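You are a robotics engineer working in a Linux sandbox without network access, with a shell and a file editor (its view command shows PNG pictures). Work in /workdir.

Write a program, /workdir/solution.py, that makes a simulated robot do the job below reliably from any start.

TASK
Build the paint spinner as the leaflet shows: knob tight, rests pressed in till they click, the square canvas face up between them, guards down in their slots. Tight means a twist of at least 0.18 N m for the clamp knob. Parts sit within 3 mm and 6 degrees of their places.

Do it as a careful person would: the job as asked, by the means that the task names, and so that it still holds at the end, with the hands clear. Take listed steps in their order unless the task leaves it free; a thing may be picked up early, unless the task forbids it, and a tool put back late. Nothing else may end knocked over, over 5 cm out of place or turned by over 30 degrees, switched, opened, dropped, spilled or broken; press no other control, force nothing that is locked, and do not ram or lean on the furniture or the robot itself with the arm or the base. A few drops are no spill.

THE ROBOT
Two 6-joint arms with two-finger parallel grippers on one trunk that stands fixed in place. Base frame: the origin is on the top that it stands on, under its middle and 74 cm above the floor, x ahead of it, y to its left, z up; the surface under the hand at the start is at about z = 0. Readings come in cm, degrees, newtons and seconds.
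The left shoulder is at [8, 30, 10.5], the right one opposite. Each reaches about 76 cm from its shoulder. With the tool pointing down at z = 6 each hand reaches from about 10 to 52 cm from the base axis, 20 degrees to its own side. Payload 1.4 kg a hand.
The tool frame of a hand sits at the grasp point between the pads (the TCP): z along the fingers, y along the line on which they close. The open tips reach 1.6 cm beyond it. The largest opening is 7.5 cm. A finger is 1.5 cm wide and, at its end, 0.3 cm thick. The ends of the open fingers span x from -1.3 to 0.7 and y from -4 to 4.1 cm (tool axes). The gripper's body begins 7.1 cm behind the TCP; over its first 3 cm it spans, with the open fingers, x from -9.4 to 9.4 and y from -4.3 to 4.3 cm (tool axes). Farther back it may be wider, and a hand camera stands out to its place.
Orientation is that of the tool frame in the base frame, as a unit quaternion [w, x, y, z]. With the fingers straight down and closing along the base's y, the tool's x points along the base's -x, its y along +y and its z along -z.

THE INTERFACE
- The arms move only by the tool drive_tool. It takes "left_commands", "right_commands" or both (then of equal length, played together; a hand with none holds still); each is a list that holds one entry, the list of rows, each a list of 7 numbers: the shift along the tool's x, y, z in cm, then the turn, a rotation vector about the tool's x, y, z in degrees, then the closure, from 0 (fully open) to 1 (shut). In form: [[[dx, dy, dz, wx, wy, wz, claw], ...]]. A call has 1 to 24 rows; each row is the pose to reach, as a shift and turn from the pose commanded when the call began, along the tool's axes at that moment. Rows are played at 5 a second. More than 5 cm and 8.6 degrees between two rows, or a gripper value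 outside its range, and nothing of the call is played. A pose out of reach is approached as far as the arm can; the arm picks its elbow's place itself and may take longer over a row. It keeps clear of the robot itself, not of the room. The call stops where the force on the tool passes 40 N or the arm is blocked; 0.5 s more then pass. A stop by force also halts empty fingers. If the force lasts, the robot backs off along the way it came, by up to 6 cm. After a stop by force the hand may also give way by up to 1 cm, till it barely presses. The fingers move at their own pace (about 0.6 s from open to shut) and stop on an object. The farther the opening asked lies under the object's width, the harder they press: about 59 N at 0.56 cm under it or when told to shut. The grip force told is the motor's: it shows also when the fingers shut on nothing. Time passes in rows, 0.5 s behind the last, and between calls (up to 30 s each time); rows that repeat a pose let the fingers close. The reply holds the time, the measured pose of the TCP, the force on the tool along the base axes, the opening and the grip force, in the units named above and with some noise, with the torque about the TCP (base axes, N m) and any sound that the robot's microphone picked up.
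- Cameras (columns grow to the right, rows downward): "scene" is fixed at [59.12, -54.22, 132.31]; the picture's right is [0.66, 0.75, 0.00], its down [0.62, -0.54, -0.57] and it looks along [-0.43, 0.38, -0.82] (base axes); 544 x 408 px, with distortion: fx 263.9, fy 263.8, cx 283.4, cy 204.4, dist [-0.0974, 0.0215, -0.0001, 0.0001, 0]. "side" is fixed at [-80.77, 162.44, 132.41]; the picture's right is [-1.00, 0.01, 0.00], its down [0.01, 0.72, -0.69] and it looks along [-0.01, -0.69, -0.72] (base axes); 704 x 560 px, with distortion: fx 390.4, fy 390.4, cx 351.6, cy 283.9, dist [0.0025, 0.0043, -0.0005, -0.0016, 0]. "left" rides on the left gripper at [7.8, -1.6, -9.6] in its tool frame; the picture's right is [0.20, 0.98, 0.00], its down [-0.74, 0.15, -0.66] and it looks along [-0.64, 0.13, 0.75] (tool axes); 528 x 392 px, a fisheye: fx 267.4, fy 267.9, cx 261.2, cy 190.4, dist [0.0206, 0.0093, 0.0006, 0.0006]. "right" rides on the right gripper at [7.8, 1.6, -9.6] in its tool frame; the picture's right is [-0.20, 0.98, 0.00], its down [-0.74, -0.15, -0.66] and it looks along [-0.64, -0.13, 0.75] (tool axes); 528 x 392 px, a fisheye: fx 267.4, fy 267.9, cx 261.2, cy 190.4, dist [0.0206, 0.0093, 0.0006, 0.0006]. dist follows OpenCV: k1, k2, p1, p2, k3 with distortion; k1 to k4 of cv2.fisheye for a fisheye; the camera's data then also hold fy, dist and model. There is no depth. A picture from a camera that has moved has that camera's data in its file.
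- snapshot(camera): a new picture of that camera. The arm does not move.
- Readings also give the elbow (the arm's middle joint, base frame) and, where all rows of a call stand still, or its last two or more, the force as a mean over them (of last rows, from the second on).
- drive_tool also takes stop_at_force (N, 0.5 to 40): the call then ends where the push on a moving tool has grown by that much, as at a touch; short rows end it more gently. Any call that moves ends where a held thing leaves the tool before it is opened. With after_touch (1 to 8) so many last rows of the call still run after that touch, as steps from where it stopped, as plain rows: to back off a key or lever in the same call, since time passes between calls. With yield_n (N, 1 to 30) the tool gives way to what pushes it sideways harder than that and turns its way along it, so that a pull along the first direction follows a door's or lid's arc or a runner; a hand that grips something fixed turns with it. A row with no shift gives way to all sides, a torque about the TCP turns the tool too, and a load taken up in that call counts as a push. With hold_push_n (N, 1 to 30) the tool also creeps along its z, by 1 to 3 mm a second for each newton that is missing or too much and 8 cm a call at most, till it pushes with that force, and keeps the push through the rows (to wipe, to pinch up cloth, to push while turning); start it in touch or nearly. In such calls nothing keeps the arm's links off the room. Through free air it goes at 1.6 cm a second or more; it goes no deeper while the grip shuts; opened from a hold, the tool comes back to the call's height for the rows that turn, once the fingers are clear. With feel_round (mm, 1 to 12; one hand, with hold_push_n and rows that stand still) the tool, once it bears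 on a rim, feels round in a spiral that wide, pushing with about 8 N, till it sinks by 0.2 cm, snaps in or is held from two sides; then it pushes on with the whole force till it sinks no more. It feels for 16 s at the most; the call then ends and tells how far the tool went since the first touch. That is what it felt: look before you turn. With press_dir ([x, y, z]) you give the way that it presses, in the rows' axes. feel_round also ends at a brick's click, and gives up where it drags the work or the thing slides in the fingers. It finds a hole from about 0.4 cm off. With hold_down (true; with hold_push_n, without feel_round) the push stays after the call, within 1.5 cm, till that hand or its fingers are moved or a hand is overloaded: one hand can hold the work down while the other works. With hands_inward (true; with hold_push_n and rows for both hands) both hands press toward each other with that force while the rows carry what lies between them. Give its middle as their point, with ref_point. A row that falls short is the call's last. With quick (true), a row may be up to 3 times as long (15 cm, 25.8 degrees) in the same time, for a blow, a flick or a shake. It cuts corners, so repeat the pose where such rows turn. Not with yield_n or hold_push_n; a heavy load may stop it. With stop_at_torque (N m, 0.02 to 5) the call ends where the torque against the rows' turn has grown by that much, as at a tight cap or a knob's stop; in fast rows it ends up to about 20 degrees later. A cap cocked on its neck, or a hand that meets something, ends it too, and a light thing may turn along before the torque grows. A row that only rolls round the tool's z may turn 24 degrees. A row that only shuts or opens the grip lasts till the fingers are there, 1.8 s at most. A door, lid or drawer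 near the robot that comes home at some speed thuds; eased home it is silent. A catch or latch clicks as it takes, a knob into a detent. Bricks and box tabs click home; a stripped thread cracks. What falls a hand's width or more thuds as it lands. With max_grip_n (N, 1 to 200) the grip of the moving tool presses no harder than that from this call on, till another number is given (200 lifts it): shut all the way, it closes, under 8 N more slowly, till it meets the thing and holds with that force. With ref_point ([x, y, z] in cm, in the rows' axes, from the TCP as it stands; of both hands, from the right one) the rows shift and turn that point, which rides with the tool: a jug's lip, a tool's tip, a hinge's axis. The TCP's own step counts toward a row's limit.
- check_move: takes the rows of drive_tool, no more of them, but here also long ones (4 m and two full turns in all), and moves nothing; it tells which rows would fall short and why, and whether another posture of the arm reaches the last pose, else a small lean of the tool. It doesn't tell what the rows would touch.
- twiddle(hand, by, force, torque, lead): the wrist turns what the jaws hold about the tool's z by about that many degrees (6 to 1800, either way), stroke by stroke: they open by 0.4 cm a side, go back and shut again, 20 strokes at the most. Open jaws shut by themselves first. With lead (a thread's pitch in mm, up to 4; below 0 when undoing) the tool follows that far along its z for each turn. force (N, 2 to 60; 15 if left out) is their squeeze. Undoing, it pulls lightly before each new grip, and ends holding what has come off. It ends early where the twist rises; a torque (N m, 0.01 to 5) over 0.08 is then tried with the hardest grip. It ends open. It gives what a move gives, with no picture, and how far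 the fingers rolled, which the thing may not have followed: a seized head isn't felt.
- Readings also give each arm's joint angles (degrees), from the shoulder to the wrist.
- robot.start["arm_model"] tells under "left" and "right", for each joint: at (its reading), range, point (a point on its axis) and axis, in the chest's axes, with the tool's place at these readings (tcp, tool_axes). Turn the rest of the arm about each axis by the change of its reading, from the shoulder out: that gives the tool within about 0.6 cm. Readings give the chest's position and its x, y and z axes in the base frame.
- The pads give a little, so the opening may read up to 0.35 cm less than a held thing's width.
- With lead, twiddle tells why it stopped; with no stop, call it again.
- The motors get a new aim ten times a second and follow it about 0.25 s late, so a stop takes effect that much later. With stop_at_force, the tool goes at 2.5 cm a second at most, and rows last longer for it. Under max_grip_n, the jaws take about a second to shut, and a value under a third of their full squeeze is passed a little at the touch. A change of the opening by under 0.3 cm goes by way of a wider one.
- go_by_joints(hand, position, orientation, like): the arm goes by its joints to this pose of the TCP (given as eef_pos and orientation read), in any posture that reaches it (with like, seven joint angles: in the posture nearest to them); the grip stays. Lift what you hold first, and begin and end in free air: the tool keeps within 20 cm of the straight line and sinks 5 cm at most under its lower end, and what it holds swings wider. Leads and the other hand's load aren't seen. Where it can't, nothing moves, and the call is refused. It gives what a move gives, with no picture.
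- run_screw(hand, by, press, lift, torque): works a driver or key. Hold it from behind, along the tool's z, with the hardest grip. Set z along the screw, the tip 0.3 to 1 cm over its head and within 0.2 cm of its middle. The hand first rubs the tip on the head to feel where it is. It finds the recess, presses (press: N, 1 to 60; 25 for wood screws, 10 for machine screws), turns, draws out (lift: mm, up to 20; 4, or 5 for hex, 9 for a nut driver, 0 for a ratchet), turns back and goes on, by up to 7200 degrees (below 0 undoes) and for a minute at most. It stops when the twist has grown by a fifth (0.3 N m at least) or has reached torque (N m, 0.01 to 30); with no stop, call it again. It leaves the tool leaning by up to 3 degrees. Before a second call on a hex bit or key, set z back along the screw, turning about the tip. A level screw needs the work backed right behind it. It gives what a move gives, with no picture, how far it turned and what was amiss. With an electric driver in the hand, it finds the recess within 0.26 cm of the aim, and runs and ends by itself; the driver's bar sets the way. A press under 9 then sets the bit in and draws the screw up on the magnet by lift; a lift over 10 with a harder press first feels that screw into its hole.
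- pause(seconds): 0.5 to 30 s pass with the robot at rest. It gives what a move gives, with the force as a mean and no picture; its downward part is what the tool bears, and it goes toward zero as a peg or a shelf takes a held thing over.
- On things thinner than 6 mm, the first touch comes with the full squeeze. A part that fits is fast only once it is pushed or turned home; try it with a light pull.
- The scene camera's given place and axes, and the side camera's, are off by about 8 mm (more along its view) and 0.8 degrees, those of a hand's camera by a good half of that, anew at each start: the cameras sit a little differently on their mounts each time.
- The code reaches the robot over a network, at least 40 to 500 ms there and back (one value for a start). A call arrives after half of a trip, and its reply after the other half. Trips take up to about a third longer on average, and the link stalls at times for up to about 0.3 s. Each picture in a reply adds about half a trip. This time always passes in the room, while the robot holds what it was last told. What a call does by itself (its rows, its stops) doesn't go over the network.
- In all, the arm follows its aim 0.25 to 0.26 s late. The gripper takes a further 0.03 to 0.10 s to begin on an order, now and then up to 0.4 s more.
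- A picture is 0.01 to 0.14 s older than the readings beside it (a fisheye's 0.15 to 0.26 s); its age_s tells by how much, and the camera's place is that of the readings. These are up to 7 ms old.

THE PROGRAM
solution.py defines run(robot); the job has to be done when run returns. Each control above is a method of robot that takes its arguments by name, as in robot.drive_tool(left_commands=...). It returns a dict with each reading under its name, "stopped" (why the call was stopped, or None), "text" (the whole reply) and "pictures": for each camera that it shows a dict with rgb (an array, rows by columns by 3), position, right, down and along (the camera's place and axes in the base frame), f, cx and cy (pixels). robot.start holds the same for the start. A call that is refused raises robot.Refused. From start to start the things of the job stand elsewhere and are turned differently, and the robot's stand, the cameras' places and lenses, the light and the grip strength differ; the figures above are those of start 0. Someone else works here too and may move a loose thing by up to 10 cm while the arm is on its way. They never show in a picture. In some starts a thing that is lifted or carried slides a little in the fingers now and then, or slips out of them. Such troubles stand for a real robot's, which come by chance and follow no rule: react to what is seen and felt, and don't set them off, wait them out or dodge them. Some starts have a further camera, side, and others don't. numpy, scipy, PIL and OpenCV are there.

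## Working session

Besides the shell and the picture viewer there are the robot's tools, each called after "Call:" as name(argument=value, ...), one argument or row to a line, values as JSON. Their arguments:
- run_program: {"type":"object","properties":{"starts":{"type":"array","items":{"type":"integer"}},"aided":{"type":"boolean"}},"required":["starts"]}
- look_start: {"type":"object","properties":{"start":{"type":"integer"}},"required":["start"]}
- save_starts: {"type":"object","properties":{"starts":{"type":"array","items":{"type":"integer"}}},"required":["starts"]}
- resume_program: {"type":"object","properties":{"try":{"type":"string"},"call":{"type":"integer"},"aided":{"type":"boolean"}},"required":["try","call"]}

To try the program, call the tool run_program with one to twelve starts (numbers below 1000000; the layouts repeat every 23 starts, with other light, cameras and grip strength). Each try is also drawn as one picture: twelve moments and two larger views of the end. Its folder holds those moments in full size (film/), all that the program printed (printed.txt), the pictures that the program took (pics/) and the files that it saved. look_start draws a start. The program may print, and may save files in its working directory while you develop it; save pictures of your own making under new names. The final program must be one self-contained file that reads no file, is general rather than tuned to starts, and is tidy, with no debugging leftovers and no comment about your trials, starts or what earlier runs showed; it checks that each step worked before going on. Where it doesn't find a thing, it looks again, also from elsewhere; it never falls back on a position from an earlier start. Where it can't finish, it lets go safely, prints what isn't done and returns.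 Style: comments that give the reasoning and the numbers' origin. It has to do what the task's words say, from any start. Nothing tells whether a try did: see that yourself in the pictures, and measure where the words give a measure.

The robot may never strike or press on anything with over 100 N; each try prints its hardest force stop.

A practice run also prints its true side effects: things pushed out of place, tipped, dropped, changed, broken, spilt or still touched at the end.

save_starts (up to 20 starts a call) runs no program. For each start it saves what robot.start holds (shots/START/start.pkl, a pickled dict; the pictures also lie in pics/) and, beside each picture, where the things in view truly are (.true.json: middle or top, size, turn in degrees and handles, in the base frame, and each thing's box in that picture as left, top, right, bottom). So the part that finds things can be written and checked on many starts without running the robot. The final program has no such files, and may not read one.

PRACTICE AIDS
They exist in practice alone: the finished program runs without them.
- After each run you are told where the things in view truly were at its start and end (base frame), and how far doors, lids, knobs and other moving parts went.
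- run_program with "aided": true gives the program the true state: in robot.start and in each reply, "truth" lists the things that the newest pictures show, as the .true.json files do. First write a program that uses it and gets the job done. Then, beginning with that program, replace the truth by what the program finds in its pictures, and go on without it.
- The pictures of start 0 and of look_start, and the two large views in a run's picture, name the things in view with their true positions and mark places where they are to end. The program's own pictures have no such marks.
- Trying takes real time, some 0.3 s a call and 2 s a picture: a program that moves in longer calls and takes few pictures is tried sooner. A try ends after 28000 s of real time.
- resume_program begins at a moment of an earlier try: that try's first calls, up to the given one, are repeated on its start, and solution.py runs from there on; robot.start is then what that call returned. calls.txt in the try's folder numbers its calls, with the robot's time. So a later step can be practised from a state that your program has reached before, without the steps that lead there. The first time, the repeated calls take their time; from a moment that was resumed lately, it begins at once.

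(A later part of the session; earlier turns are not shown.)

```bash
cd /workdir/dev; cat ed.py; for f in ../runs/0{28,29,30,31,32}_*/notes.txt; do awk -v f=$f '/== /{last=$4" "$5} /TROUBLE/{print substr(f,9,13), last, substr($0,index($0,"TROUBLE")+8,70)}' $f; done | awk '{$1=$1};1' | cut -c1-120
```

```text
import glob
def edit(n,*pairs):
    p=glob.glob('/workdir/dev/src/%s*.py'%n)[0] if isinstance(n,int) else n; s=open(p).read()
    for a,b in zip(pairs[::2],pairs[1::2]):
        if isinstance(a,tuple):
            assert s.count(a[0])==1,(s.count(a[0]),a[0]); i=s.index(a[0]); j=s.index(a[1],i+1) if a[1] else len(s); s=s[:i]+b+s[j:]
        else:
            assert s.count(a)==1,(s.count(a),a); s=s.replace(a,b)
    open(p,'w').write(s)
028_start116/ spacer 125 Lost('the spacer is no longer where it was')
028_start120/ hub 117 Lost('the hub is no longer where it was')
028_start120/ guard 100 OutOfReach('there is no free way for the right arm')
028_start120/ guard 103 OutOfReach('there is no free way for the right arm')
028_start123/ bearing 121 Lost('the bearing is no longer where it was')
028_start123/ guard 102 Trouble('the guard does not go into its slots')
028_start126/ guard 100 Trouble('the guard does not go into its slots')
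028_start126/ guard 100 Lost('the guard is no longer where it was')
028_start126/ guard 104 Trouble('the guard does not go into its slots')
028_start126/ guard 104 Lost('the guard is no longer where it was')
028_start126/ guard 104 Trouble('no hand can bring a guard to a free slot')
028_start128/ bearing 131 Lost('the bearing is no longer where it was')
028_start128/ bearing 144 Trouble('no hand can take the bearing')
028_start128/ bearing 144 Trouble('no hand can take the bearing')
028_start128/ bearing 144 Trouble('no hand can take the bearing')
028_start129/ canvas 104 Trouble('no canvas is to be seen')
028_start131/ canvas 104 Lost('stopped in row 6 (right hand): the held thing left the tool; the
028_start131/ canvas 104 Trouble('no canvas is to be seen')
028_start131/ canvas 104 Trouble('no canvas is to be seen')
028_start132/ Trouble('no hand can take the bearing')
028_start132/ Trouble('no hand can take the bearing')
028_start132/ Trouble('no hand can take the bearing')
028_start135/ rest 122 Trouble('the rest does not click')
028_start135/ guard 100 OutOfReach("a straight move leaves the left arm's reach")
028_start135/ guard 100 Trouble('the guard does not go into its slots')
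028_start137/ guard 102 OutOfReach("a straight move leaves the left arm's reach")
028_start137/ guard 103 Lost('stopped in row 10 (left hand): the held thing left the tool; the
028_start137/ guard 143 Trouble('the guard does not go into its slots')
028_start137/ guard 151 Lost('the guard is no longer where it was')
029_start138/ bearing 123 OutOfReach('the left arm would meet the robot')
029_start138/ bearing 123 OutOfReach('the left arm would meet the robot')
029_start138/ bearing 123 OutOfReach('the left arm would meet the robot')
029_start138/ bearing 123 OutOfReach('the left arm would meet the robot')
029_start138/ bearing 123 OutOfReach('the left arm would meet the robot')
029_start138/ bearing 123 OutOfReach('the left arm would meet the robot')
029_start138/ bearing 123 OutOfReach('the left arm would meet the robot')
029_start138/ bearing 123 OutOfReach('the left arm would meet the robot')
029_start138/ bearing 123 OutOfReach('the left arm would meet the robot')
029_start138/ bearing 123 OutOfReach('the left arm would meet the robot')
029_start147/ guard 100 Lost('the guard is no longer where it was')
029_start147/ guard 132 Trouble('the guard does not go into its slots')
029_start147/ guard 132 Lost('the guard is no longer where it was')
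029_start147/ guard 148 Lost('the guard has slipped from the fingers')
029_start147/ guard 152 Lost('the guard has slipped from the fingers')
029_start149/ rest 118 Trouble('the fingers shut to 0.0 cm on the cross')
029_start149/ guard 102 Lost('the guard is no longer where it was')
029_start151/ spacer 131 Lost('the spacer is no longer where it was')
029_start151/ bearing 128 OutOfReach('the right arm would meet the robot')
029_start151/ bearing 128 Trouble('no hand can take the bearing')
029_start151/ rest 123 Lost('stopped in row 16 (right hand): the held thing left the tool; th
029_start151/ rest 123 Trouble('no hand can bring a rest to the cross')
029_start151/ rest 123 Trouble('no hand can bring a rest to the cross')
029_start151/ rest 123 Trouble('no hand can bring a rest to the cross')
029_start152/ orange arm Lost('the orange arm is no longer where it was')
029_start154/ rest 118 OutOfReach('the left arm would meet the robot')
029_start154/ rest 118 OutOfReach('the right arm would meet the robot')
029_start159/ black arm Lost('the black arm is no longer where it was')
029_start160/ orange arm OutOfReach('the right arm falls short of a pose')
029_start160/ orange arm Lost('the fingers shut to 0.0 cm on the orange arm')
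030_start161/ bearing 123 OutOfReach('the left arm would meet the robot')
030_start161/ canvas 104 Lost('the canvas is no longer where it was')
030_start167/ rest 116 Lost('stopped in row 7 (right hand): the held thing left the tool; the
030_start167/ guard 102 Lost('the guard is no longer where it was')
030_start170/ orange arm Lost('the orange arm is no longer where it was')
030_start170/ guard 102 Lost('the guard is no longer where it was')
030_start170/ guard 146 Lost('the guard is no longer where it was')
030_start172/ bearing 124 Trouble('the fingers meet something beside the bearing')
030_start172/ orange arm Lost('the orange arm is no longer where it was')
030_start172/ orange arm OutOfReach('the right arm would meet the robot')
030_start172/ orange arm Trouble('no hand can take the orange arm')
030_start172/ orange arm OutOfReach('the right arm would meet the robot')
030_start172/ orange arm Trouble('no hand can take the orange arm')
030_start172/ orange arm OutOfReach('the right arm would meet the robot')
030_start172/ orange arm Trouble('no hand can take the orange arm')
030_start172/ orange arm OutOfReach('the right arm would meet the robot')
030_start172/ orange arm Trouble('no hand can take the orange arm')
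030_start174/ bearing 184 OutOfReach('the right arm would meet the robot')
030_start174/ guard 100 Lost('the guard is no longer where it was')
030_start175/ canvas 104 Lost('the canvas is no longer where it was')
030_start175/ canvas 104 Trouble('no canvas is to be seen')
030_start175/ canvas 104 Trouble('no canvas is to be seen')
030_start177/ canvas 104 Lost('the canvas is no longer where it was')
030_start177/ canvas 104 Lost('stopped in row 9 (right hand): the held thing left the tool; the
030_start177/ canvas 104 Trouble('no canvas is to be seen')
030_start179/ orange arm Lost('stopped in row 9 (right hand): the held thing left the tool; the
030_start180/ hub 114 OutOfReach('the left arm would meet the robot')
030_start180/ hub 114 Trouble('no hand can take the hub')
030_start180/ hub 114 OutOfReach('the left arm would meet the robot')
030_start180/ hub 114 Trouble('no hand can take the hub')
030_start180/ hub 114 Trouble('no hand can take the hub')
030_start180/ hub 114 Trouble('no hand can take the hub')
030_start183/ canvas 104 Lost('the canvas is no longer where it was')
030_start183/ canvas 135 Lost('the canvas is no longer where it was')
031_start184/ bearing 120 OutOfReach('the left arm would meet the robot')
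031_start184/ bearing 120 OutOfReach('the left arm would meet the robot')
031_start185/ spacer 125 OutOfReach('the left arm would meet the robot')
031_start186/ knob 122 OutOfReach('the right arm would meet the robot')
031_start186/ knob 122 Trouble('no hand can take the knob')
031_start186/ knob 156 Lost('the knob is no longer where it was')
031_start187/ bearing 121 Lost('stopped in row 12 (right hand): the held thing left the tool; th
031_start187/ bearing 120 Lost('the fingers shut to 0.0 cm on the bearing')
031_start187/ knob 119 Lost('the knob is no longer where it was')
031_start188/ spacer 128 Lost('the spacer is no longer where it was')
031_start188/ guard 100 Lost('the guard is no longer where it was')
031_start191/ guard 103 Trouble('the guard does not go into its slots')
031_start191/ guard 103 Trouble('the guard does not go into its slots')
031_start194/ hub 117 Lost('the hub is no longer where it was')
031_start198/ spacer 120 Lost('the spacer is no longer where it was')
031_start203/ hub 117 Lost('the hub is no longer where it was')
031_start203/ guard 101 Lost('stopped in row 11 (left hand): the held thing left the tool; the
032_start189/ black arm Lost('stopped in row 1 (left hand): the held thing left the tool; the
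032_start189/ guard 102 Lost('the guard is no longer where it was')
032_start190/ bearing 123 Lost('the bearing is no longer where it was')
032_start196/ bearing 132 Lost('the bearing is no longer where it was')
032_start197/ bearing 124 Lost('stopped in row 7 (right hand): the held thing left the tool; the
032_start197/ spacer 129 Trouble('the fingers meet something beside the spacer')
032_start197/ spacer 129 Lost('stopped in row 16 (right hand): the held thing left the tool; th
032_start197/ bearing 127 OutOfReach('the right arm would meet the robot')
032_start197/ rest 119 Lost('stopped in row 14 (right hand): the held thing left the tool; th
032_start199/ guard 102 Lost('the guard is no longer where it was')
032_start201/ bearing 124 Lost('stopped in row 10 (right hand): the held thing left the tool; th
032_start201/ spacer 125 Lost('the spacer is no longer where it was')
032_start205/ black arm Lost('stopped in row 7 (left hand): the held thing left the tool; the
032_start205/ guard 102 OutOfReach("a straight move leaves the left arm's reach")
032_start205/ guard 101 Lost('the fingers shut to 1.18 cm on the guard')
032_start205/ guard 134 Trouble('no hand can bring a guard to a free slot')
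032_start205/ guard 134 Trouble('no hand can bring a guard to a free slot')
032_start205/ guard 134 Trouble('no hand can bring a guard to a free slot')
032_start205/ guard 134 Trouble('no hand can bring a guard to a free slot')
```

```bash
cd /workdir/dev; cat src/30_view.py
```

```text
# ---------------------------------------------------------------- pictures

def pose_of_picture(picture):
    pose = shift(picture["position"])
    axes = np.array([picture["right"], picture["down"], picture["along"]]).T
    pose[:3, :3] = Rotation.from_matrix(axes).as_matrix()
    return pose


def sample(image, pixels):
    """Image values at a rows-by-columns array of fractional pixels."""
    p = pixels.astype(np.float32)
    return cv2.remap(image, p[..., 0], p[..., 1], cv2.INTER_LINEAR, borderMode=cv2.BORDER_CONSTANT)


class View:
    """A fisheye picture from a hand, and the true pose of the camera that took it."""

    def __init__(self, picture, arm, q):
        self.rgb, self.arm, self.q, self.width = picture["rgb"], arm, q, arm.width
        self.focal = np.array([picture["f"], picture["fy"]])
        self.centre = np.array([picture["cx"], picture["cy"]])
        self.lens = np.r_[np.array(picture["dist"])[::-1], 1]
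        self.smooth = cv2.GaussianBlur(self.rgb.astype(np.uint16) * 64, (0, 0), 0.6)
        self.update_pose()

    def update_pose(self):
        self.pose = self.arm.tool(self.q) @ self.arm.mount()
        self.clear = self.clear_of_hand(self.width)
        # How far (cm) the camera may be from that pose: what the calibration leaves.
        self.doubt = 0.15

    @property
    def eye(self):
        return self.pose[:3, 3]

    def pixels(self, points, pose=None):
        p = place(inverse(self.pose if pose is None else pose), points)
        r = np.hypot(p[..., 0], p[..., 1]) + 1e-9
        angle = np.arctan2(r, p[..., 2])
        return p[..., :2] * (angle * np.polyval(self.lens, angle ** 2) / r)[..., None] * self.focal + self.centre

    def rays(self, pixels):
        m = (np.asarray(pixels, float) - self.centre) / self.focal
        angle = bent = norm(m) + 1e-9
        for _ in range(5):
            angle = bent / np.polyval(self.lens, angle ** 2)
        local = np.concatenate([m * (np.sin(angle) / bent)[..., None], np.cos(angle)[..., None]], -1)
        return local @ self.pose[:3, :3].T

    def at_height(self, pixels, z):
        rays = self.rays(pixels)
        return self.eye + rays * ((z - self.eye[2]) / np.minimum(rays[..., 2], -0.02))[..., None]

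    def clear_of_hand(self, opening):
        """1 where the picture shows neither its black corners nor the hand itself."""
        clear = np.zeros(self.rgb.shape[:2], np.uint8)
        cv2.circle(clear, tuple(int(c) for c in self.centre), int(1.1 * self.focal[0]), 1, -1)
        mount, y = self.arm.mount(), opening / 2
        # Cross-sections of a finger: z, x of its back edge, thickness.
        cuts = [(1.6, -0.75, 0.33), (-1.25, -3.1, 0.8), (-5.2, -6.5, 2.6), (-7.3, -7, 2.6)]
        shapes = [np.array([(x, s * (y + t), z) for z, back, thick in pair
                            for x, t in ((0.58, 0), (0.58, thick), (back, 0), (back, 0.3))])
                  for s in (-1, 1) for pair in zip(cuts, cuts[1:])]
        shapes.append(grid([0.6, -3], np.linspace(-5, 5, 9), [-6.3, -12]))
        for corners in shapes:
            hull = cv2.convexHull(np.round(self.pixels(corners, mount)).astype(np.int32))
            cv2.fillConvexPoly(clear, hull, 0)
        return cv2.erode(clear, np.ones((5, 5), np.uint8), borderValue=0)

    def shows(self, points, pose=None):
        p = np.round(np.nan_to_num(self.pixels(points, pose))).astype(int)
        rows, columns = self.clear.shape
        return self.clear[np.clip(p[..., 1], 0, rows - 1), np.clip(p[..., 0], 0, columns - 1)] > 0

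    def likeness(self, tint, colours):
        logs = np.log(colours + 8)
        r, b = (logs[..., k] - logs[..., 1] - cast for k, cast in zip((0, 2), self.arm.colour_cast))
        return TINTS[tint](r, b, colours[..., 1])

    def plan(self, image, frame, half, scale):
        """`image` laid out on the x-y plane of `frame`, `scale` px to the cm, rows along x."""
        axis = np.arange(-half, half, 1 / scale)
        coarse = np.linspace(axis[0], axis[-1], 41)
        pixels = self.pixels(place(frame, grid(coarse, coarse, [0]))).reshape(41, 41, 2).astype(np.float32)
        index = grid(*[np.linspace(0, 40, len(axis))] * 2).T.reshape(2, len(axis), -1)
        pixels = np.stack([ndimage.map_coordinates(pixels[..., k], index, order=1) for k in (0, 1)], -1)
        return sample(image, pixels), sample(self.clear, pixels) > 0


# ------------------------------------------------------------- calibration

# The straight edges of the right hand's fingers that its camera sees in outline, triangulated
# from pictures at several openings: two ends (tool frame, fingers shut), which finger, and on
# which side (in y) the air is. The left hand is the mirror image.
FINGER_EDGES = [
    ((0.57, -0.38, 1.00), (0.60, -0.75, -1.25), -1, -1), ((0.60, -0.75, -1.25), (0.57, -2.34, -4.97), -1, -1),
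    ((0.57, -2.34, -4.97), (0.40, -2.51, -7.15), -1, -1), ((0.51, 0.40, 1.06), (0.54, 0.79, -1.21), 1, 1),
    ((0.54, 0.79, -1.21), (0.55, 2.58, -5.50), 1, 1), ((0.55, 2.58, -5.50), (0.49, 2.58, -6.45), 1, 1),
    ((0.51, -0.06, 1.60), (-0.71, 0.02, 1.34), -1, 1), ((-0.71, 0.02, 1.34), (-5.34, -0.25, -3.86), -1, 1),
    ((0.51, 0.06, 1.60), (-0.71, -0.02, 1.34), 1, -1), ((-0.71, -0.02, 1.34), (-5.34, 0.25, -3.86), 1, -1)]

# The spinner base in its own frame (origin on the bench under the pin), measured from pictures.
TRAY_Z, SEAT_Z, PIN_TOP = 1.3, 2.5, 5.5
BASE_HALF, POST_INNER, POST_TOP, SLOT_AT = 12.79, 10.14, 7.45, 11.8
# The paint marks printed on its tray, as the leaflet also shows them: x, y and area.
MARKS = np.array([
    (10.87, -3.58, 0.59), (8.62, 1.97, 1.09), (8.74, -1.47, 0.10), (8.13, -4.33, 0.10), (5.69, 7.01, 1.16),
    (6.40, -5.43, 0.42), (6.51, -2.91, 0.12), (4.54, 0.23, 0.42), (3.85, -1.03, 0.13), (3.02, 5.37, 0.11),
    (3.01, -5.80, 0.12), (2.74, -10.31, 0.41), (0.15, 6.36, 1.05), (-0.84, -5.93, 2.39), (-2.79, 4.98, 0.25),
    (-2.92, -7.05, 0.24), (-4.21, -11.41, 0.42), (-4.85, -9.70, 0.17), (-7.57, -5.16, 0.09),
    (-9.11, 4.47, 0.12), (-11.51, 7.20, 0.52)])
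MARK_POINTS = np.c_[MARKS[:, :2], np.full(len(MARKS), TRAY_Z)]


def measure_fingers(view):
    """Where the camera sits relative to the open fingers, from their dark outline.
    Returns the mount's error and a matrix that weighs deviations from it, or None."""
    mirror = np.array([1, -SIDE[view.arm.hand], 1])
    points, along, air = [], [], []
    for a, b, finger, side in FINGER_EDGES:
        a, b = np.array(a), np.array(b)
        for share in np.linspace(0.15, 0.82, int(2 * norm(b - a)) + 2):
            points.append(mirror * (a + share * (b - a) + [0, finger * view.width / 2, 0]))
            along.append(mirror * (b - a))
            air.append(side * mirror[1])
    points, air, nominal = np.array(points), np.array(air), camera_mount(view.arm.hand)
    tangents = unit(view.pixels(points + 0.01 * np.array(along), nominal) - view.pixels(points, nominal))
    normals = np.c_[tangents[:, 1], -tangents[:, 0]] * air[:, None]
    grey = view.rgb.astype(np.float32).mean(2)
    soft = cv2.GaussianBlur(np.log(grey + 10), (0, 0), 2)
    shifts = grid(*[np.arange(-1.5, 1.51, 0.15)] * 3)
    tried = view.pixels(points, nominal @ shift(shifts))
    contrast = np.minimum(sample(soft, tried + 3 * normals) - sample(soft, tried - 3 * normals), 0.6)
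    error = np.r_[shifts[contrast.sum(1).argmax()], 0, 0, 0]
    for reach in (8, 5, 3, 2):
        at, steps = view.pixels(points, nominal @ twist(error)), np.arange(-reach, reach + 0.01, 0.2)
        profile = sample(grey, at[:, None] + steps[:, None] * normals[:, None])
        found = at + normals * steps[ndimage.gaussian_filter1d(profile, 4, order=1).argmax(1), None]

        def misses(e):
            return ((view.pixels(points, nominal @ twist(e)) - found) * normals).sum(1)

        fit = least_squares(lambda e: np.r_[misses(e), 0.3 * e / ERROR_SPREAD[MOUNT_ERROR]], error,
                            loss="cauchy", f_scale=reach / 4)
        error = fit.x
    if np.mean(np.abs(misses(error)) < 0.8) < 0.75:
        return None
    # The outline itself is known to about 0.3 mm and 0.15 degree.
    spread = 0.25 * inverse(fit.jac.T @ fit.jac) + np.diag([0.03] * 3 + [0.15] * 3) ** 2
    return error, inverse(np.linalg.cholesky(spread))


def measure_colour_cast(views, base):
    """How far a camera's colours are off, from the bench's wood in front of and beside the base."""
    points = place(base, grid(np.arange(-32, 12), np.arange(-40, 40), [0]))
    colours = np.vstack([sample(view.rgb, view.pixels(points)[None])[0, view.shows(points)] for view in views])
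    logs = np.log(colours[(colours.max(1) < 245) & (colours[:, 1] > 110)] + 8.0)
    offsets, cast = logs[:, [0, 2]] - logs[:, [1]] - WOOD, np.zeros(2)
    for radius in (0.3, 0.14, 0.1, 0.07):
        cast = np.median(offsets[norm(offsets - cast) < radius], 0)
    return cast


def find_spots(view, frame, half, scale):
    """Bright spots on a blue-grey ground about the origin of `frame`: places (base frame) and areas."""
    plan, shown = view.plan(view.rgb, frame, half, scale)
    ground = cv2.medianBlur(plan, int(2.1 * scale) * 2 + 1).astype(np.float32)
    excess = cv2.GaussianBlur((plan - ground).max(2), (0, 0), 0.8)
    spoilt = ~shown | (plan.sum(2) < 0.6 * ground.sum(2)) | (ground[..., 2] < 0.9 * ground[..., 0])
    labels = ndimage.label(excess > 15)[0]
    spots = []
    for number, box in enumerate(ndimage.find_objects(labels), 1):
        box = tuple(slice(max(s.start - 4, 0), s.stop + 4) for s in box)
        inside = labels[box] == number
        peak = excess[box][inside].max()
        if peak < 25 or max(inside.shape) > 4 * scale or spoilt[box][ndimage.binary_dilation(inside, iterations=3)].any():
            continue
        weight = np.clip((excess[box] / peak - 0.3) / 0.4, 0, 1) * inside
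        middle = (np.array(ndimage.center_of_mass(weight)) + [box[0].start, box[1].start]) / scale - half
        spots.append([*place(frame, np.r_[middle, 0]), weight.sum() / scale ** 2])
    spots = np.reshape(spots, (-1, 4))
    return spots[:, :3], spots[:, 3]


def match_marks(spots, areas):
    """How many marks fit spots, and at which pose of the base, going by any two spots that could be two larger marks."""
    matches = [(0, None)]
    for i, j in itertools.combinations(np.flatnonzero(MARKS[:, 2] > 0.55), 2):
        span = MARK_POINTS[j] - MARK_POINTS[i]
        like = [np.flatnonzero(np.abs(np.log(areas / MARKS[k, 2])) < 0.6) for k in (i, j)]
        for a, b in itertools.product(*like):
            if abs(norm(spots[b] - spots[a]) / norm(span) - 1) < 0.12:
                pose = (upright((spots[a] + spots[b]) / 2, heading(spots[b] - spots[a]) - heading(span))
                        @ shift(-(MARK_POINTS[i] + MARK_POINTS[j]) / 2))
                gaps = norm(place(pose, MARK_POINTS)[:, None] - spots).min(1)
                matches.append((np.exp(-(gaps / 0.6) ** 2).sum(), pose))
    return max(matches, key=lambda match: match[0])


def guess_base(view, tilts=(0,)):
    """The rough pose at which the base shows, or None. The camera's pose may be out by any of these `tilts`."""
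    ahead = view.at_height([view.centre[0], 90], TRAY_Z)
    spots, areas = find_spots(view, shift(ahead), 36, 9)
    best, best_score = None, 5.5
    for about_x, about_y in grid(tilts, tilts):
        error = shift(view.eye) @ turn(0, about_x) @ turn(1, about_y) @ shift(-view.eye)
        rays = place(error, spots) - view.eye
        score, pose = match_marks(view.eye + rays * (TRAY_Z - view.eye[2]) / rays[:, 2:], areas)
        if score > best_score:
            best, best_score = inverse(error) @ pose, score
    return best


class Sighting:
    """The base as one picture shows it: its pose in the camera's frame, and how sure that is."""

    def __init__(self, view, seen, information, marks):
        self.view, self.seen, self.information, self.marks = view, seen, information, marks


def sight_base(view, base, slack=(0.2, 0.3), least=4):
    """Fits the marks to the spots in a picture. `slack` is how far (cm, degrees) the base may
    seem off `base`. Returns None unless at least `least` marks fit to a pixel."""
    seen, taken = inverse(view.pose) @ base, view.pose
    prior, error = np.repeat(slack, 3), np.zeros(6)
    for gate in (0.8, 0.5, 0.3) if slack[0] > 0.5 else (0.55,):
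        view.pose = base @ inverse(seen @ twist(error))
        spots, areas = find_spots(view, base @ shift(TRAY_Z * UP), 13, 13)
        pixels, view.pose = view.pixels(spots), taken
        if len(spots) < least:
            return None
        gaps = norm(place(base, MARK_POINTS)[:, None] - spots)
        nearest = gaps.argmin(1)
        # A mark that is partly hidden has the wrong area, and its middle would mislead.
        used = (gaps.min(1) < gate) & (np.abs(areas[nearest] - MARKS[:, 2]) < 0.13 + 0.17 * MARKS[:, 2])

        def misses(e):
            return view.pixels(MARK_POINTS[used], inverse(seen @ twist(e))) - pixels[nearest[used]]

        while True:
            if used.sum() < min(least, 6):
                return None
            error, information = solve(lambda e: np.r_[misses(e).ravel() / 0.25, e / prior], error)
            off = norm(misses(error))
            if off.max() < 0.8:
                break
            used[np.flatnonzero(used)[off.argmax()]] = False
    if used.sum() < least:
        return None
    return Sighting(view, seen @ twist(error), information - np.diag(0.99 / prior ** 2), used.sum())


def calibrate(arm, fingers, sightings, base, base_is_known):
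    """Sets the arm's errors so that all its sightings show the base in one place; returns that
    place. The first arm to be calibrated settles where the base is, and the second goes by it."""
    q = np.array([s.view.q for s in sightings])
    # Gear play and the age of a picture leave about 0.7 mm and 0.15 degree that no model explains.
    play = np.diag([0.07] * 3 + [0.15] * 3) ** 2
    weights = [inverse(np.linalg.cholesky(inverse(s.information) + play)) for s in sightings]

    def moved_base(x):
        return base @ upright([x[-3], x[-2], 0], x[-1])

    def residuals(x):
        errors = x[:-3]
        expected = inverse(arm.frames(q, errors)[-1] @ arm.mount(errors)) @ moved_base(x)
        misses = [w @ untwist(inverse(s.seen) @ e) for w, s, e in zip(weights, sightings, expected)]
        return np.concatenate(misses + [errors / ERROR_SPREAD, fingers[1] @ (errors[MOUNT_ERROR] - fingers[0]),
                                        x[-3:] / (0.001 if base_is_known else 20)])

    x = solve(residuals, np.r_[arm.errors, 0, 0, 0], 3)[0]
    arm.errors = x[:-3]
    return moved_base(x)
```

```bash
cd /workdir/dev; cat src/40_parts.py
```

```text
# --------------------------------------------------------------- the parts

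def ramp(value, low, high):
    return np.clip((value - low) / (high - low), 0, 1)


# How much a colour is like a part's, from r = ln(red / green), b = ln(blue / green) and the
# brightness. The limits lie between the part under glare and the wood of bench and board.
WOOD = np.array([0.14, -0.25])
TINTS = {
    "wood": lambda r, b, light: ramp(np.hypot(r - WOOD[0], 0.8 * (b - WOOD[1] + 0.03)), 0.14, 0.09),
    "red": lambda r, b, light: ramp(np.minimum(r + 2 * b, r - 2.5 * b), 0.02, 0.18),
    "orange": lambda r, b, light: ramp(np.minimum(r + 0.5 * b - 0.15, -b - 0.12), 0, 0.12),
    "yellow": lambda r, b, light: ramp(np.minimum(-b - r - 0.22, 4 * r), 0, 0.22),
    "blue": lambda r, b, light: ramp(np.minimum(b, 0.25 - r), 0.15, 0.28),
    "teal": lambda r, b, light: ramp(-r - 2 * np.abs(b + 0.05), 0.08, 0.25),
    "pale": lambda r, b, light: ramp(np.abs(b - r + 0.04), 0.22, 0.1) * ramp(light, 50, 90),
    "brown": lambda r, b, light: ramp(r, 0.19, 0.27) * ramp(np.abs(r + b + 0.1), 0.35, 0.25),
    "white": lambda r, b, light: ramp(b - r, -0.22, -0.08) * ramp(light, 110, 170),
    "black": lambda r, b, light: ramp(b - r, -0.28, -0.14) * ramp(b - r, 0.2, 0.08) * ramp(light, 160, 120),
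    "dark": lambda r, b, light: ramp(light + 150 * (r - b).clip(0), 200, 80),
    "any": lambda r, b, light: np.ones_like(light)}


def ring(radius, z, x=0.0):
    angles = np.linspace(0, 2 * np.pi, 28, endpoint=False)
    return np.c_[np.cos(angles), np.sin(angles), 0 * angles] * radius / np.cos(np.pi / 28) + [x, 0, z]


def lathe(*profile):
    return np.vstack([ring(radius, z) for radius, z in profile])


class Kind:
    """A kind of part. Its origin is the middle of its body's underside; `size` is that body's and
    `pins` are (radius, from, to) of what stands out along z. It is recognised by the outline of
    convex `pieces` of one tint, with `holes` as (rim, the way that it faces in z). It stands at
    one of the `levels`: mostly on the bench, or 1.2 cm higher on the board or on one of the arms."""

    def __init__(self, name, count, size, tint, pieces, holes=(), pins=(), turns=None, reversible=False,
                 levels=(0, 1.2)):
        self.name, self.count, self.size, self.tint = name, count, np.array(size), tint
        self.pieces, self.holes, self.pins = pieces, holes, pins
        self.turns, self.reversible, self.levels = turns, reversible, levels
        self.is_round = turns is None
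        self.middle = self.size[2] / 2 * UP

    def outline(self, eye):
        """Points along the outline as seen from `eye` (all in the part's frame), the outline's
        direction there, with the part on its right, and whether it is that of a hole."""
        along = unit(self.middle - eye)
        right = unit(np.cross(along, [0.01, 0.02, 1]))
        axes = np.array([right, np.cross(along, right), along])

        def flat(points):
            p = (points - eye) @ axes.T
            return (p[:, :2] / np.maximum(p[:, 2:], 0.5)).astype(np.float32)

        shapes = self.pieces + [rim for rim, way in self.holes if way * unit(eye - rim[0])[2] > 0.3]
        hulls = [shape[cv2.convexHull(flat(shape), returnPoints=False)[:, 0]] for shape in shapes]
        found = []
        for number, hull in enumerate(hulls):
            is_hole = number >= len(self.pieces)
            sides = np.roll(hull, -1, 0) - hull
            counts = np.maximum(np.ceil(norm(sides) / 0.5), 3 if len(hull) < 9 else 1).astype(int)
            side = np.repeat(np.arange(len(hull)), counts)
            share = (np.arange(len(side)) - (np.cumsum(counts) - counts)[side] + 0.5) / counts[side]
            points = hull[side] + share[:, None] * sides[side]
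            keep = np.ones(len(points), bool)
            for other in [] if is_hole else hulls[:number] + hulls[number + 1:len(self.pieces)]:
                corners = flat(other)
                edges, offsets = unit(np.roll(corners, -1, 0) - corners), flat(points)[:, None] - corners
                keep &= (edges[:, 0] * offsets[..., 1] - edges[:, 1] * offsets[..., 0]).min(1) < -0.002
            found.append(np.c_[points, unit(sides[side]) * (-1 if is_hole else 1), np.full(len(side), is_hole)][keep])
        found = np.vstack(found)
        return found[:, :3], found[:, 3:6], found[:, 6] > 0

    def balls(self):
        """The part as balls (x, y, z, radius), for keeping it clear while it is carried."""
        radius = np.clip(self.size.min() / 2, 0.2, 0.8)
        reach = self.size / 2 - radius
        centres = grid(*[np.linspace(-r, r, int(np.ceil(r / 1.3)) + 1) for r in reach])
        if self.is_round:
            centres[:, :2] = unit(centres[:, :2]) * reach[0]
        pins = [(0, 0, z, r) for r, low, high in self.pins for z in (low + r, high - r)]
        return np.array([(*(centre + self.middle), radius) for centre in centres] + pins)

    def resting(self, points, yaws, slants):
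        """Poses of a round part that has its middle over points of the ground and its axis slanted toward the yaws."""
        hull = lathe(*[(radius, z) for radius, *ends in [(self.size[0] / 2, 0, self.size[2]), *self.pins] for z in ends])
        poses = turn(2, yaws) @ turn(1, slants) @ shift(-self.middle)
        return shift(points - place(poses, hull)[..., 2:].min(-2) * UP) @ poses

    def turned_over(self, pose):
        return pose @ shift(2 * self.middle) @ turn(0, 180)


class Sheet(Kind):
    """A thin plate: besides its outline, both borders of each narrow face that looks at the camera count."""

    def outline(self, eye):
        half, found = self.size / 2, []
        for axis, way, side in itertools.product((0, 2), (-1, 1), (-1, 1)):
            if way * (eye - self.middle)[axis] > half[axis] + 1 or side * eye[1] > 0:
                # The corners are rounded, so the last 1.2 cm of each edge are left out.
                along = np.eye(3)[2 - axis]
                steps = np.arange(1.2 - half @ along, half @ along - 1.2, 0.4)
                points = self.middle + half * (way * np.eye(3)[axis] + [0, side, 0]) + np.outer(steps, along)
                found.append(np.c_[points, np.outer(np.sign(np.cross(along, points - eye) @ [0, side, 0]), along)])
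        # Right before the camera, an edge may lie too many pixels off to be found.
        found = np.vstack(found)
        found = found[norm(found[:, :3] - eye) > 5]
        return found[:, :3], found[:, 3:], np.zeros(len(found), bool)


class Rim(Kind):
    """The base's rim together with its posts. The rim is long, so every other point of it will do."""

    def outline(self, eye):
        rim = super().outline(eye)
        keep = np.flatnonzero(np.abs(rim[0][:, :2]).min(1) < POST_INNER)[::2]
        return [np.concatenate([posts, own[keep]]) for posts, own in zip(POSTS.outline(eye), rim)]


# Heights of the parts' undersides in the finished spinner, the stud's top and pitch, and the parts'
# sizes, all as measured in close pictures from the hands.
HUB_Z, ARM_Z, KNOB_Z, CANVAS_Z = 2.85, 6.45, 7.65, 9.25
STUD_TOP, PITCH = 9.05, 0.125
HOLE_AT = 6.96
END_HOLES = [(ring(0.32, 1.2, x), 1) for x in (-HOLE_AT, HOLE_AT)]
ARM_ENDS = [grid([1.35 * s, 8.4 * s], [-1.3, 1.3], [0, 1.2]) for s in (-1, 1)]
BEARING = Kind("bearing", 2, (2.6, 2.6, 0.8), "red", [ring(1.08, 0.8)], [(ring(0.762, 0.8), 1)], reversible=True)
SPACER = Kind("spacer", 1, (1.75, 1.75, 1.4), "yellow", [lathe((0.87, 0), (0.87, 1.4))],
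              [(ring(0.545, 1.4), 1)], reversible=True)
HUB = Kind("hub", 1, (4, 4, 3.6), "pale", [ring(2, 3.6), lathe((0.4, 3.6), (0.4, 6.1))], pins=[(0.4, 3.6, 6.2)])
# Its sides mirror the bench, so it is told by its top. From close by, its whole outline counts.
HUB_BODY = Kind("hub", 1, HUB.size, "any", [lathe((2, 0), (2, 3.6)), HUB.pieces[1]])
BLACK_ARM = Kind("black arm", 1, (16.8, 2.6, 1.2), "black", ARM_ENDS + [grid([-1.35, 1.35], [-1.3, 1.3], [0, 0.6])],
                 END_HOLES + [(ring(0.44, 0.6), 1)], turns=2)
ORANGE_ARM = Kind("orange arm", 1, (16.8, 2.6, 1.2), "orange",
                  ARM_ENDS + [grid([-1.35, 1.35], [-1.3, 1.3], [0.6, 1.2])], END_HOLES + [(ring(0.44, 1.2), 1)], turns=2)
KNOB = Kind("knob", 1, (3.15, 3.15, 1.9), "blue", [lathe((1.57, 0), (1.57, 1.68), (1.33, 1.9))], [(ring(0.45, 0), -1)])
REST = Kind("rest", 4, (2.8, 2.8, 1.6), "yellow", [lathe((1.4, 0), (1.4, 1.6)), lathe((0.5, 1.6), (0.5, 2.1), (0.27, 2.8))],
            pins=[(0.3, -0.9, 0), (0.5, 1.6, 2.8)])
CANVAS = Kind("canvas", 1, (12.7, 12.7, 1.8), "teal", [grid([-6.35, 6.35], [-6.35, 6.35], [0, 1.8])], turns=4,
              levels=[3.3])
GUARD = Kind("guard", 4, (21.6, 0.4, 13), "white", [grid([-10.3, 10.3], [-0.2, 0.2], [13])], turns=2, levels=[1])
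# In the stand a guard is told by its bright top edge. Once it is free, its whole outline counts.
GUARD_FACE = Sheet("guard", 4, GUARD.size, "any", [grid([-10.8, 10.8], [-0.2, 0.2], [0, 13])], turns=2)
GUARD_CORNERS = grid([-10.8, 10.8], [0], [0])
BOARD = Kind("board", 1, (17.5, 17.5, 1.2), "brown", [grid([-8.73, 8.73], [-8.73, 8.73], [0, 1.2])], turns=4, levels=[0])
POSTS = Kind("posts", 1, (2 * BASE_HALF, 2 * BASE_HALF, 2 * POST_TOP), "dark",
             [grid(*[[POST_INNER, BASE_HALF]] * 2, [TRAY_Z, POST_TOP]) * [*corner, 1] for corner in grid([-1, 1], [-1, 1])], turns=4)
RIM = Rim("rim", 1, POSTS.size, "dark", [grid(*[[-BASE_HALF, BASE_HALF]] * 2, [0.5, 2.45])], turns=4)
KINDS = [GUARD, CANVAS, BOARD, ORANGE_ARM, BLACK_ARM, HUB, REST, KNOB, BEARING, SPACER]


def close_up(kind):
    return {GUARD: GUARD_FACE, HUB: HUB_BODY}.get(kind, kind)


def trace(kind, pose, view, reach, screens=()):
    """Looks for the part's edges within `reach` pixels of where `pose` puts them. Returns the
    outline's points, their normals in the picture, how far out the edges lie, how well each one
    fits, and the share of the outline that shows."""
    eye = place(inverse(pose), view.eye)
    face = kind.turned_over(np.eye(4)) if kind.reversible and eye[2] < kind.middle[2] else np.eye(4)
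    points, directions, is_hole = kind.outline(place(face, eye))
    points, directions = place(face, points), directions @ face[:3, :3].T
    keep = view.shows(place(pose, points))
    for solid in screens:
        keep &= ~solid.hides(view.eye, place(pose, points))
    if keep.sum() < 8:
        return None
    points, directions, is_hole = points[keep], directions[keep], is_hole[keep, None]
    at = view.pixels(place(pose, points))
    tangents = unit(view.pixels(place(pose, points + 0.01 * directions)) - at)
    normals = np.c_[tangents[:, 1], -tangents[:, 0]]
    # Profiles across the outline in quarter pixels; a side's colour is taken 1.5 px off the edge.
    steps = np.arange(-int(4 * reach) - 6, int(4 * reach) + 7) / 4
    colours = sample(view.smooth, at[:, None] + steps[:, None] * normals[:, None]).astype(np.float32) / 64
    like, light = view.likeness(kind.tint, colours), colours.mean(2) + 20
    if kind is BEARING:
        # Its red seal lies between steel rings that may be dark or glaring, so only redness counts.
        colours = colours @ np.array([[1], [-1.7], [0.7]], np.float32) * 2
    slope = (4 * norm(ndimage.gaussian_filter1d(colours, 2.5, axis=1, order=1, mode="nearest"))
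             / light.mean(1, keepdims=True))[:, 6:-6]
    drop = np.clip(like[:, :-12] - like[:, 12:], 0, 1)
    darker = ramp(light[:, :-12] / light[:, 12:], 1.03, 1.3)
    expected = np.maximum(drop, np.where(is_hole, darker * (kind is not BEARING), 0.4 * like[:, :-12]))
    steps, rows = steps[6:-6], np.arange(len(points))
    best = (np.sqrt(slope) * (0.2 + expected) * (1 - 0.5 * (steps / reach) ** 2)).argmax(1)
    # The tint tells which edge it is, and the steepest slope nearby where exactly that lies.
    best = np.where(np.abs(steps - steps[best, None]) <= 1, slope, 0).argmax(1)
    merit = ramp(slope[rows, best], 0.01, 0.06) * (0.15 + 0.85 * ramp(expected[rows, best], 0, 0.6))
    return points, normals, steps[best], merit, keep.mean()


def fit_part(kind, pose, views, spread, reaches=(5, 3, 2), screens=()):
    """Moves a part's outline onto its edges in one or more pictures. `spread` says how far it may be
    from `pose`: cm along and degrees about its own axes. Returns the pose, and from 0 to 1 how well
    it fits. Of several cameras each may be off by its `doubt`, and blur may swell an outline."""
    start, slips = pose, np.zeros((len(views), 4))
    prior = np.r_[spread, np.ravel([[view.doubt if len(views) > 1 else 1e-3] * 3 + [0.3] for view in views])]
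    about = shift(kind.middle)
    for reach in (*reaches, 0):
        moved = np.r_[untwist(inverse(start @ about) @ pose @ about), slips.ravel()]
        information, gradient = np.diag(prior ** -2), moved / prior ** 2
        score, weight = 0.0, 1e-6
        for i, view in enumerate(views):
            seen = shift(slips[i, :3]) @ pose
            traced = trace(kind, seen, view, reach or 2.5, screens)
            if traced is None:
                continue
            points, normals, offsets, merit, shown = traced
            score += shown * np.mean(merit / (1 + (offsets / 1.2) ** 4))
            weight += shown
            moves = view.pixels(place(seen, points + 0.01 * np.eye(4, 3)[:, None]))
            pulls = ((moves[:3] - moves[3]) * normals).sum(2).T / 0.01
            jac = np.zeros((len(points), len(prior)))
            jac[:, :6] = np.c_[pulls, np.radians(np.cross(points - kind.middle, pulls))]
            jac[:, 6 + 4 * i:10 + 4 * i] = np.c_[pulls @ pose[:3, :3].T, np.ones(len(points))]
            misses, noise = offsets - slips[i, 3], 0.3 * max(reach, 1)
            trust = merit / (noise ** 2 + 0.36 * misses ** 2)
            information += jac.T @ (jac * trust[:, None])
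            gradient -= jac.T @ (misses * trust)
        if reach:
            step = -np.linalg.solve(information, gradient)
            pose = pose @ about @ twist(step[:6]) @ inverse(about)
            slips += step[6:].reshape(-1, 4)
    return pose, score / weight - 0.015 * np.sum((moved / prior)[6:] ** 2) / (4 * len(views) + 1)


def around(pose, reach):
    """A pose, and eight more `reach` cm around it."""
    return shift(grid([0, -reach, reach], [0, -reach, reach], [0])) @ pose


def along(pose, step, count):
    """A pose, and others that lie up to `count` steps along its x axis."""
    return pose @ shift(np.outer(sorted(range(-count, count + 1), key=abs), [step, 0, 0]))


def best_of(kind, starts, views, spread, screens, enough=1.0, reaches=(8, 5, 3, 2)):
    """The fit from the first of some poses or, unless that scores `enough`, a clearly better one from another."""
    fits = []
    for start in starts:
        fits.append(fit_part(kind, start, views, spread, reaches, screens))
        if fits[0][1] > enough:
            break
    return max(fits, key=lambda fit: fit[1] - 0.05 * min(norm((fit[0] - starts[0])[:3, 3]), 0.8))


def seek_guard(pose, view, screens):
    """Finds a guard that has slid by up to 5 cm or swung by up to 15 degrees in its own plane. With the picture laid
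    out on that plane, it is a rectangle with sharp edges round it and none in it. Returns None if too few edges show."""
    frame, axis = pose @ shift(GUARD.middle) @ turn(0, 90), np.arange(-17, 17, 0.2)
    points = grid(axis, axis, [0])
    colours, shown = view.plan(view.smooth, frame, 17, 5)
    shown &= ~np.any([screen.hides(view.eye, place(frame, points)) for screen in screens], 0).reshape(shown.shape)
    edges, swings, merits = [], np.arange(-15, 16, 1.5), []
    for way in np.eye(2, dtype=int):
        slope = norm(ndimage.gaussian_filter(np.log(colours / 64 + 20), [*(1.5 - 0.7 * way), 0], [*way, 0]))
        crests = ndimage.white_tophat(slope, 1 + 8 * way) * (slope > 0.6 * ndimage.maximum_filter(slope, 1 + 4 * way))
        edges.append(ramp(crests, 0.006, 0.025) * ndimage.binary_erosion(shown, iterations=2))
    for swing in swings:
        out = (np.abs(place(turn(2, -swing), points))[:, :2] - GUARD.size[::2] / 2).T.reshape(2, *shown.shape)
        stencils = [ramp(np.abs(a), 0.45, 0.1) * (b < -0.5) - 0.3 * (out.max(0) < -0.7) for a, b in (out, out[::-1])]
        merit = sum(cv2.filter2D(edge, -1, stencil, borderType=cv2.BORDER_CONSTANT) for edge, stencil in zip(edges, stencils))
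        merits.append(np.where(norm(points) < 5, merit.ravel() - 10 * norm(points) - 2 * abs(swing), 0))
    i, j = np.unravel_index(np.argmax(merits), np.shape(merits))
    # A cm of clear edge counts about 10.
    if merits[i][j] > 170:
        return frame @ shift(points[j]) @ turn(2, swings[i]) @ inverse(frame) @ pose


PLAN_SCALE = 3


def plan_of(views, tint, xs, ys, z, screens=()):
    """How much the ground at height z has a tint, as the mean of the pictures that show it."""
    points = grid(xs, ys, [z])
    total, weights = np.zeros(len(points)), np.full(len(points), 5.0)
    for view in views:
        near = np.flatnonzero(norm(points - view.eye) < min(60, 2.2 * (view.eye[2] - z)))
        near = near[view.shows(points[near])]
        for solid in screens:
            near = near[~solid.hides(view.eye, points[near])]
        columns, rows = np.round(view.pixels(points[near])).astype(int).T
        weight = np.minimum(view.focal[0] / norm(points[near] - view.eye), 12) ** 2
        total[near] += weight * view.likeness(tint, view.smooth[rows, columns] / np.float32(64))
        weights[near] += weight
    return (total / weights).reshape(len(xs), -1).astype(np.float32), weights.reshape(len(xs), -1) > 6


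def likely_places(kind, views, low, high, count, screens=(), taken=()):
    """Upright poses outside the solids `taken` at which the pictures show a patch of the part's tint
    and size, best first."""
    xs, ys = (np.arange(a, b, 1 / PLAN_SCALE) for a, b in zip(low, high))
    half = np.abs(kind.pieces[0][:, :2]).max(0)
    span = np.arange(-int((norm(half) + 1.3) * PLAN_SCALE), int((norm(half) + 1.3) * PLAN_SCALE) + 1) / PLAN_SCALE
    options, responses = [], []
    for level in kind.levels:
        plan = plan_of(views, kind.tint, xs, ys, level + kind.pieces[0][:, 2].mean(), screens)[0]
        for yaw in [0] if kind.is_round else np.arange(0, 360 / kind.turns, 2 if kind is GUARD else 4):
            body = Solid(turn(2, yaw), [*half, 9], kind.is_round)
            gap = body.distance(grid(span, span, [0])).reshape(len(span), -1)
            inside, around = gap < 0.05, (gap > 0.5) & (gap < 1.3)
            stencil = inside / inside.sum() - around / around.sum()
            responses.append(cv2.filter2D(plan, -1, stencil, borderType=cv2.BORDER_REPLICATE))
            options.append((level, yaw))
    best, which = np.max(responses, 0), np.argmax(responses, 0)
    for solid in taken:
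        best[solid.distance(grid(xs, ys, [solid.pose[2, 3]])).reshape(best.shape) < 0.4] = 0
    poses = []
    while len(poses) < count and best.max() > 0.03:
        i, j = np.unravel_index(best.argmax(), best.shape)
        level, yaw = options[which[i, j]]
        poses.append(upright([xs[i], ys[j], level], yaw))
        best[Solid(poses[-1], [*half, 9]).distance(grid(xs, ys, [0])).reshape(best.shape) < 1.2] = 0
    return poses
```

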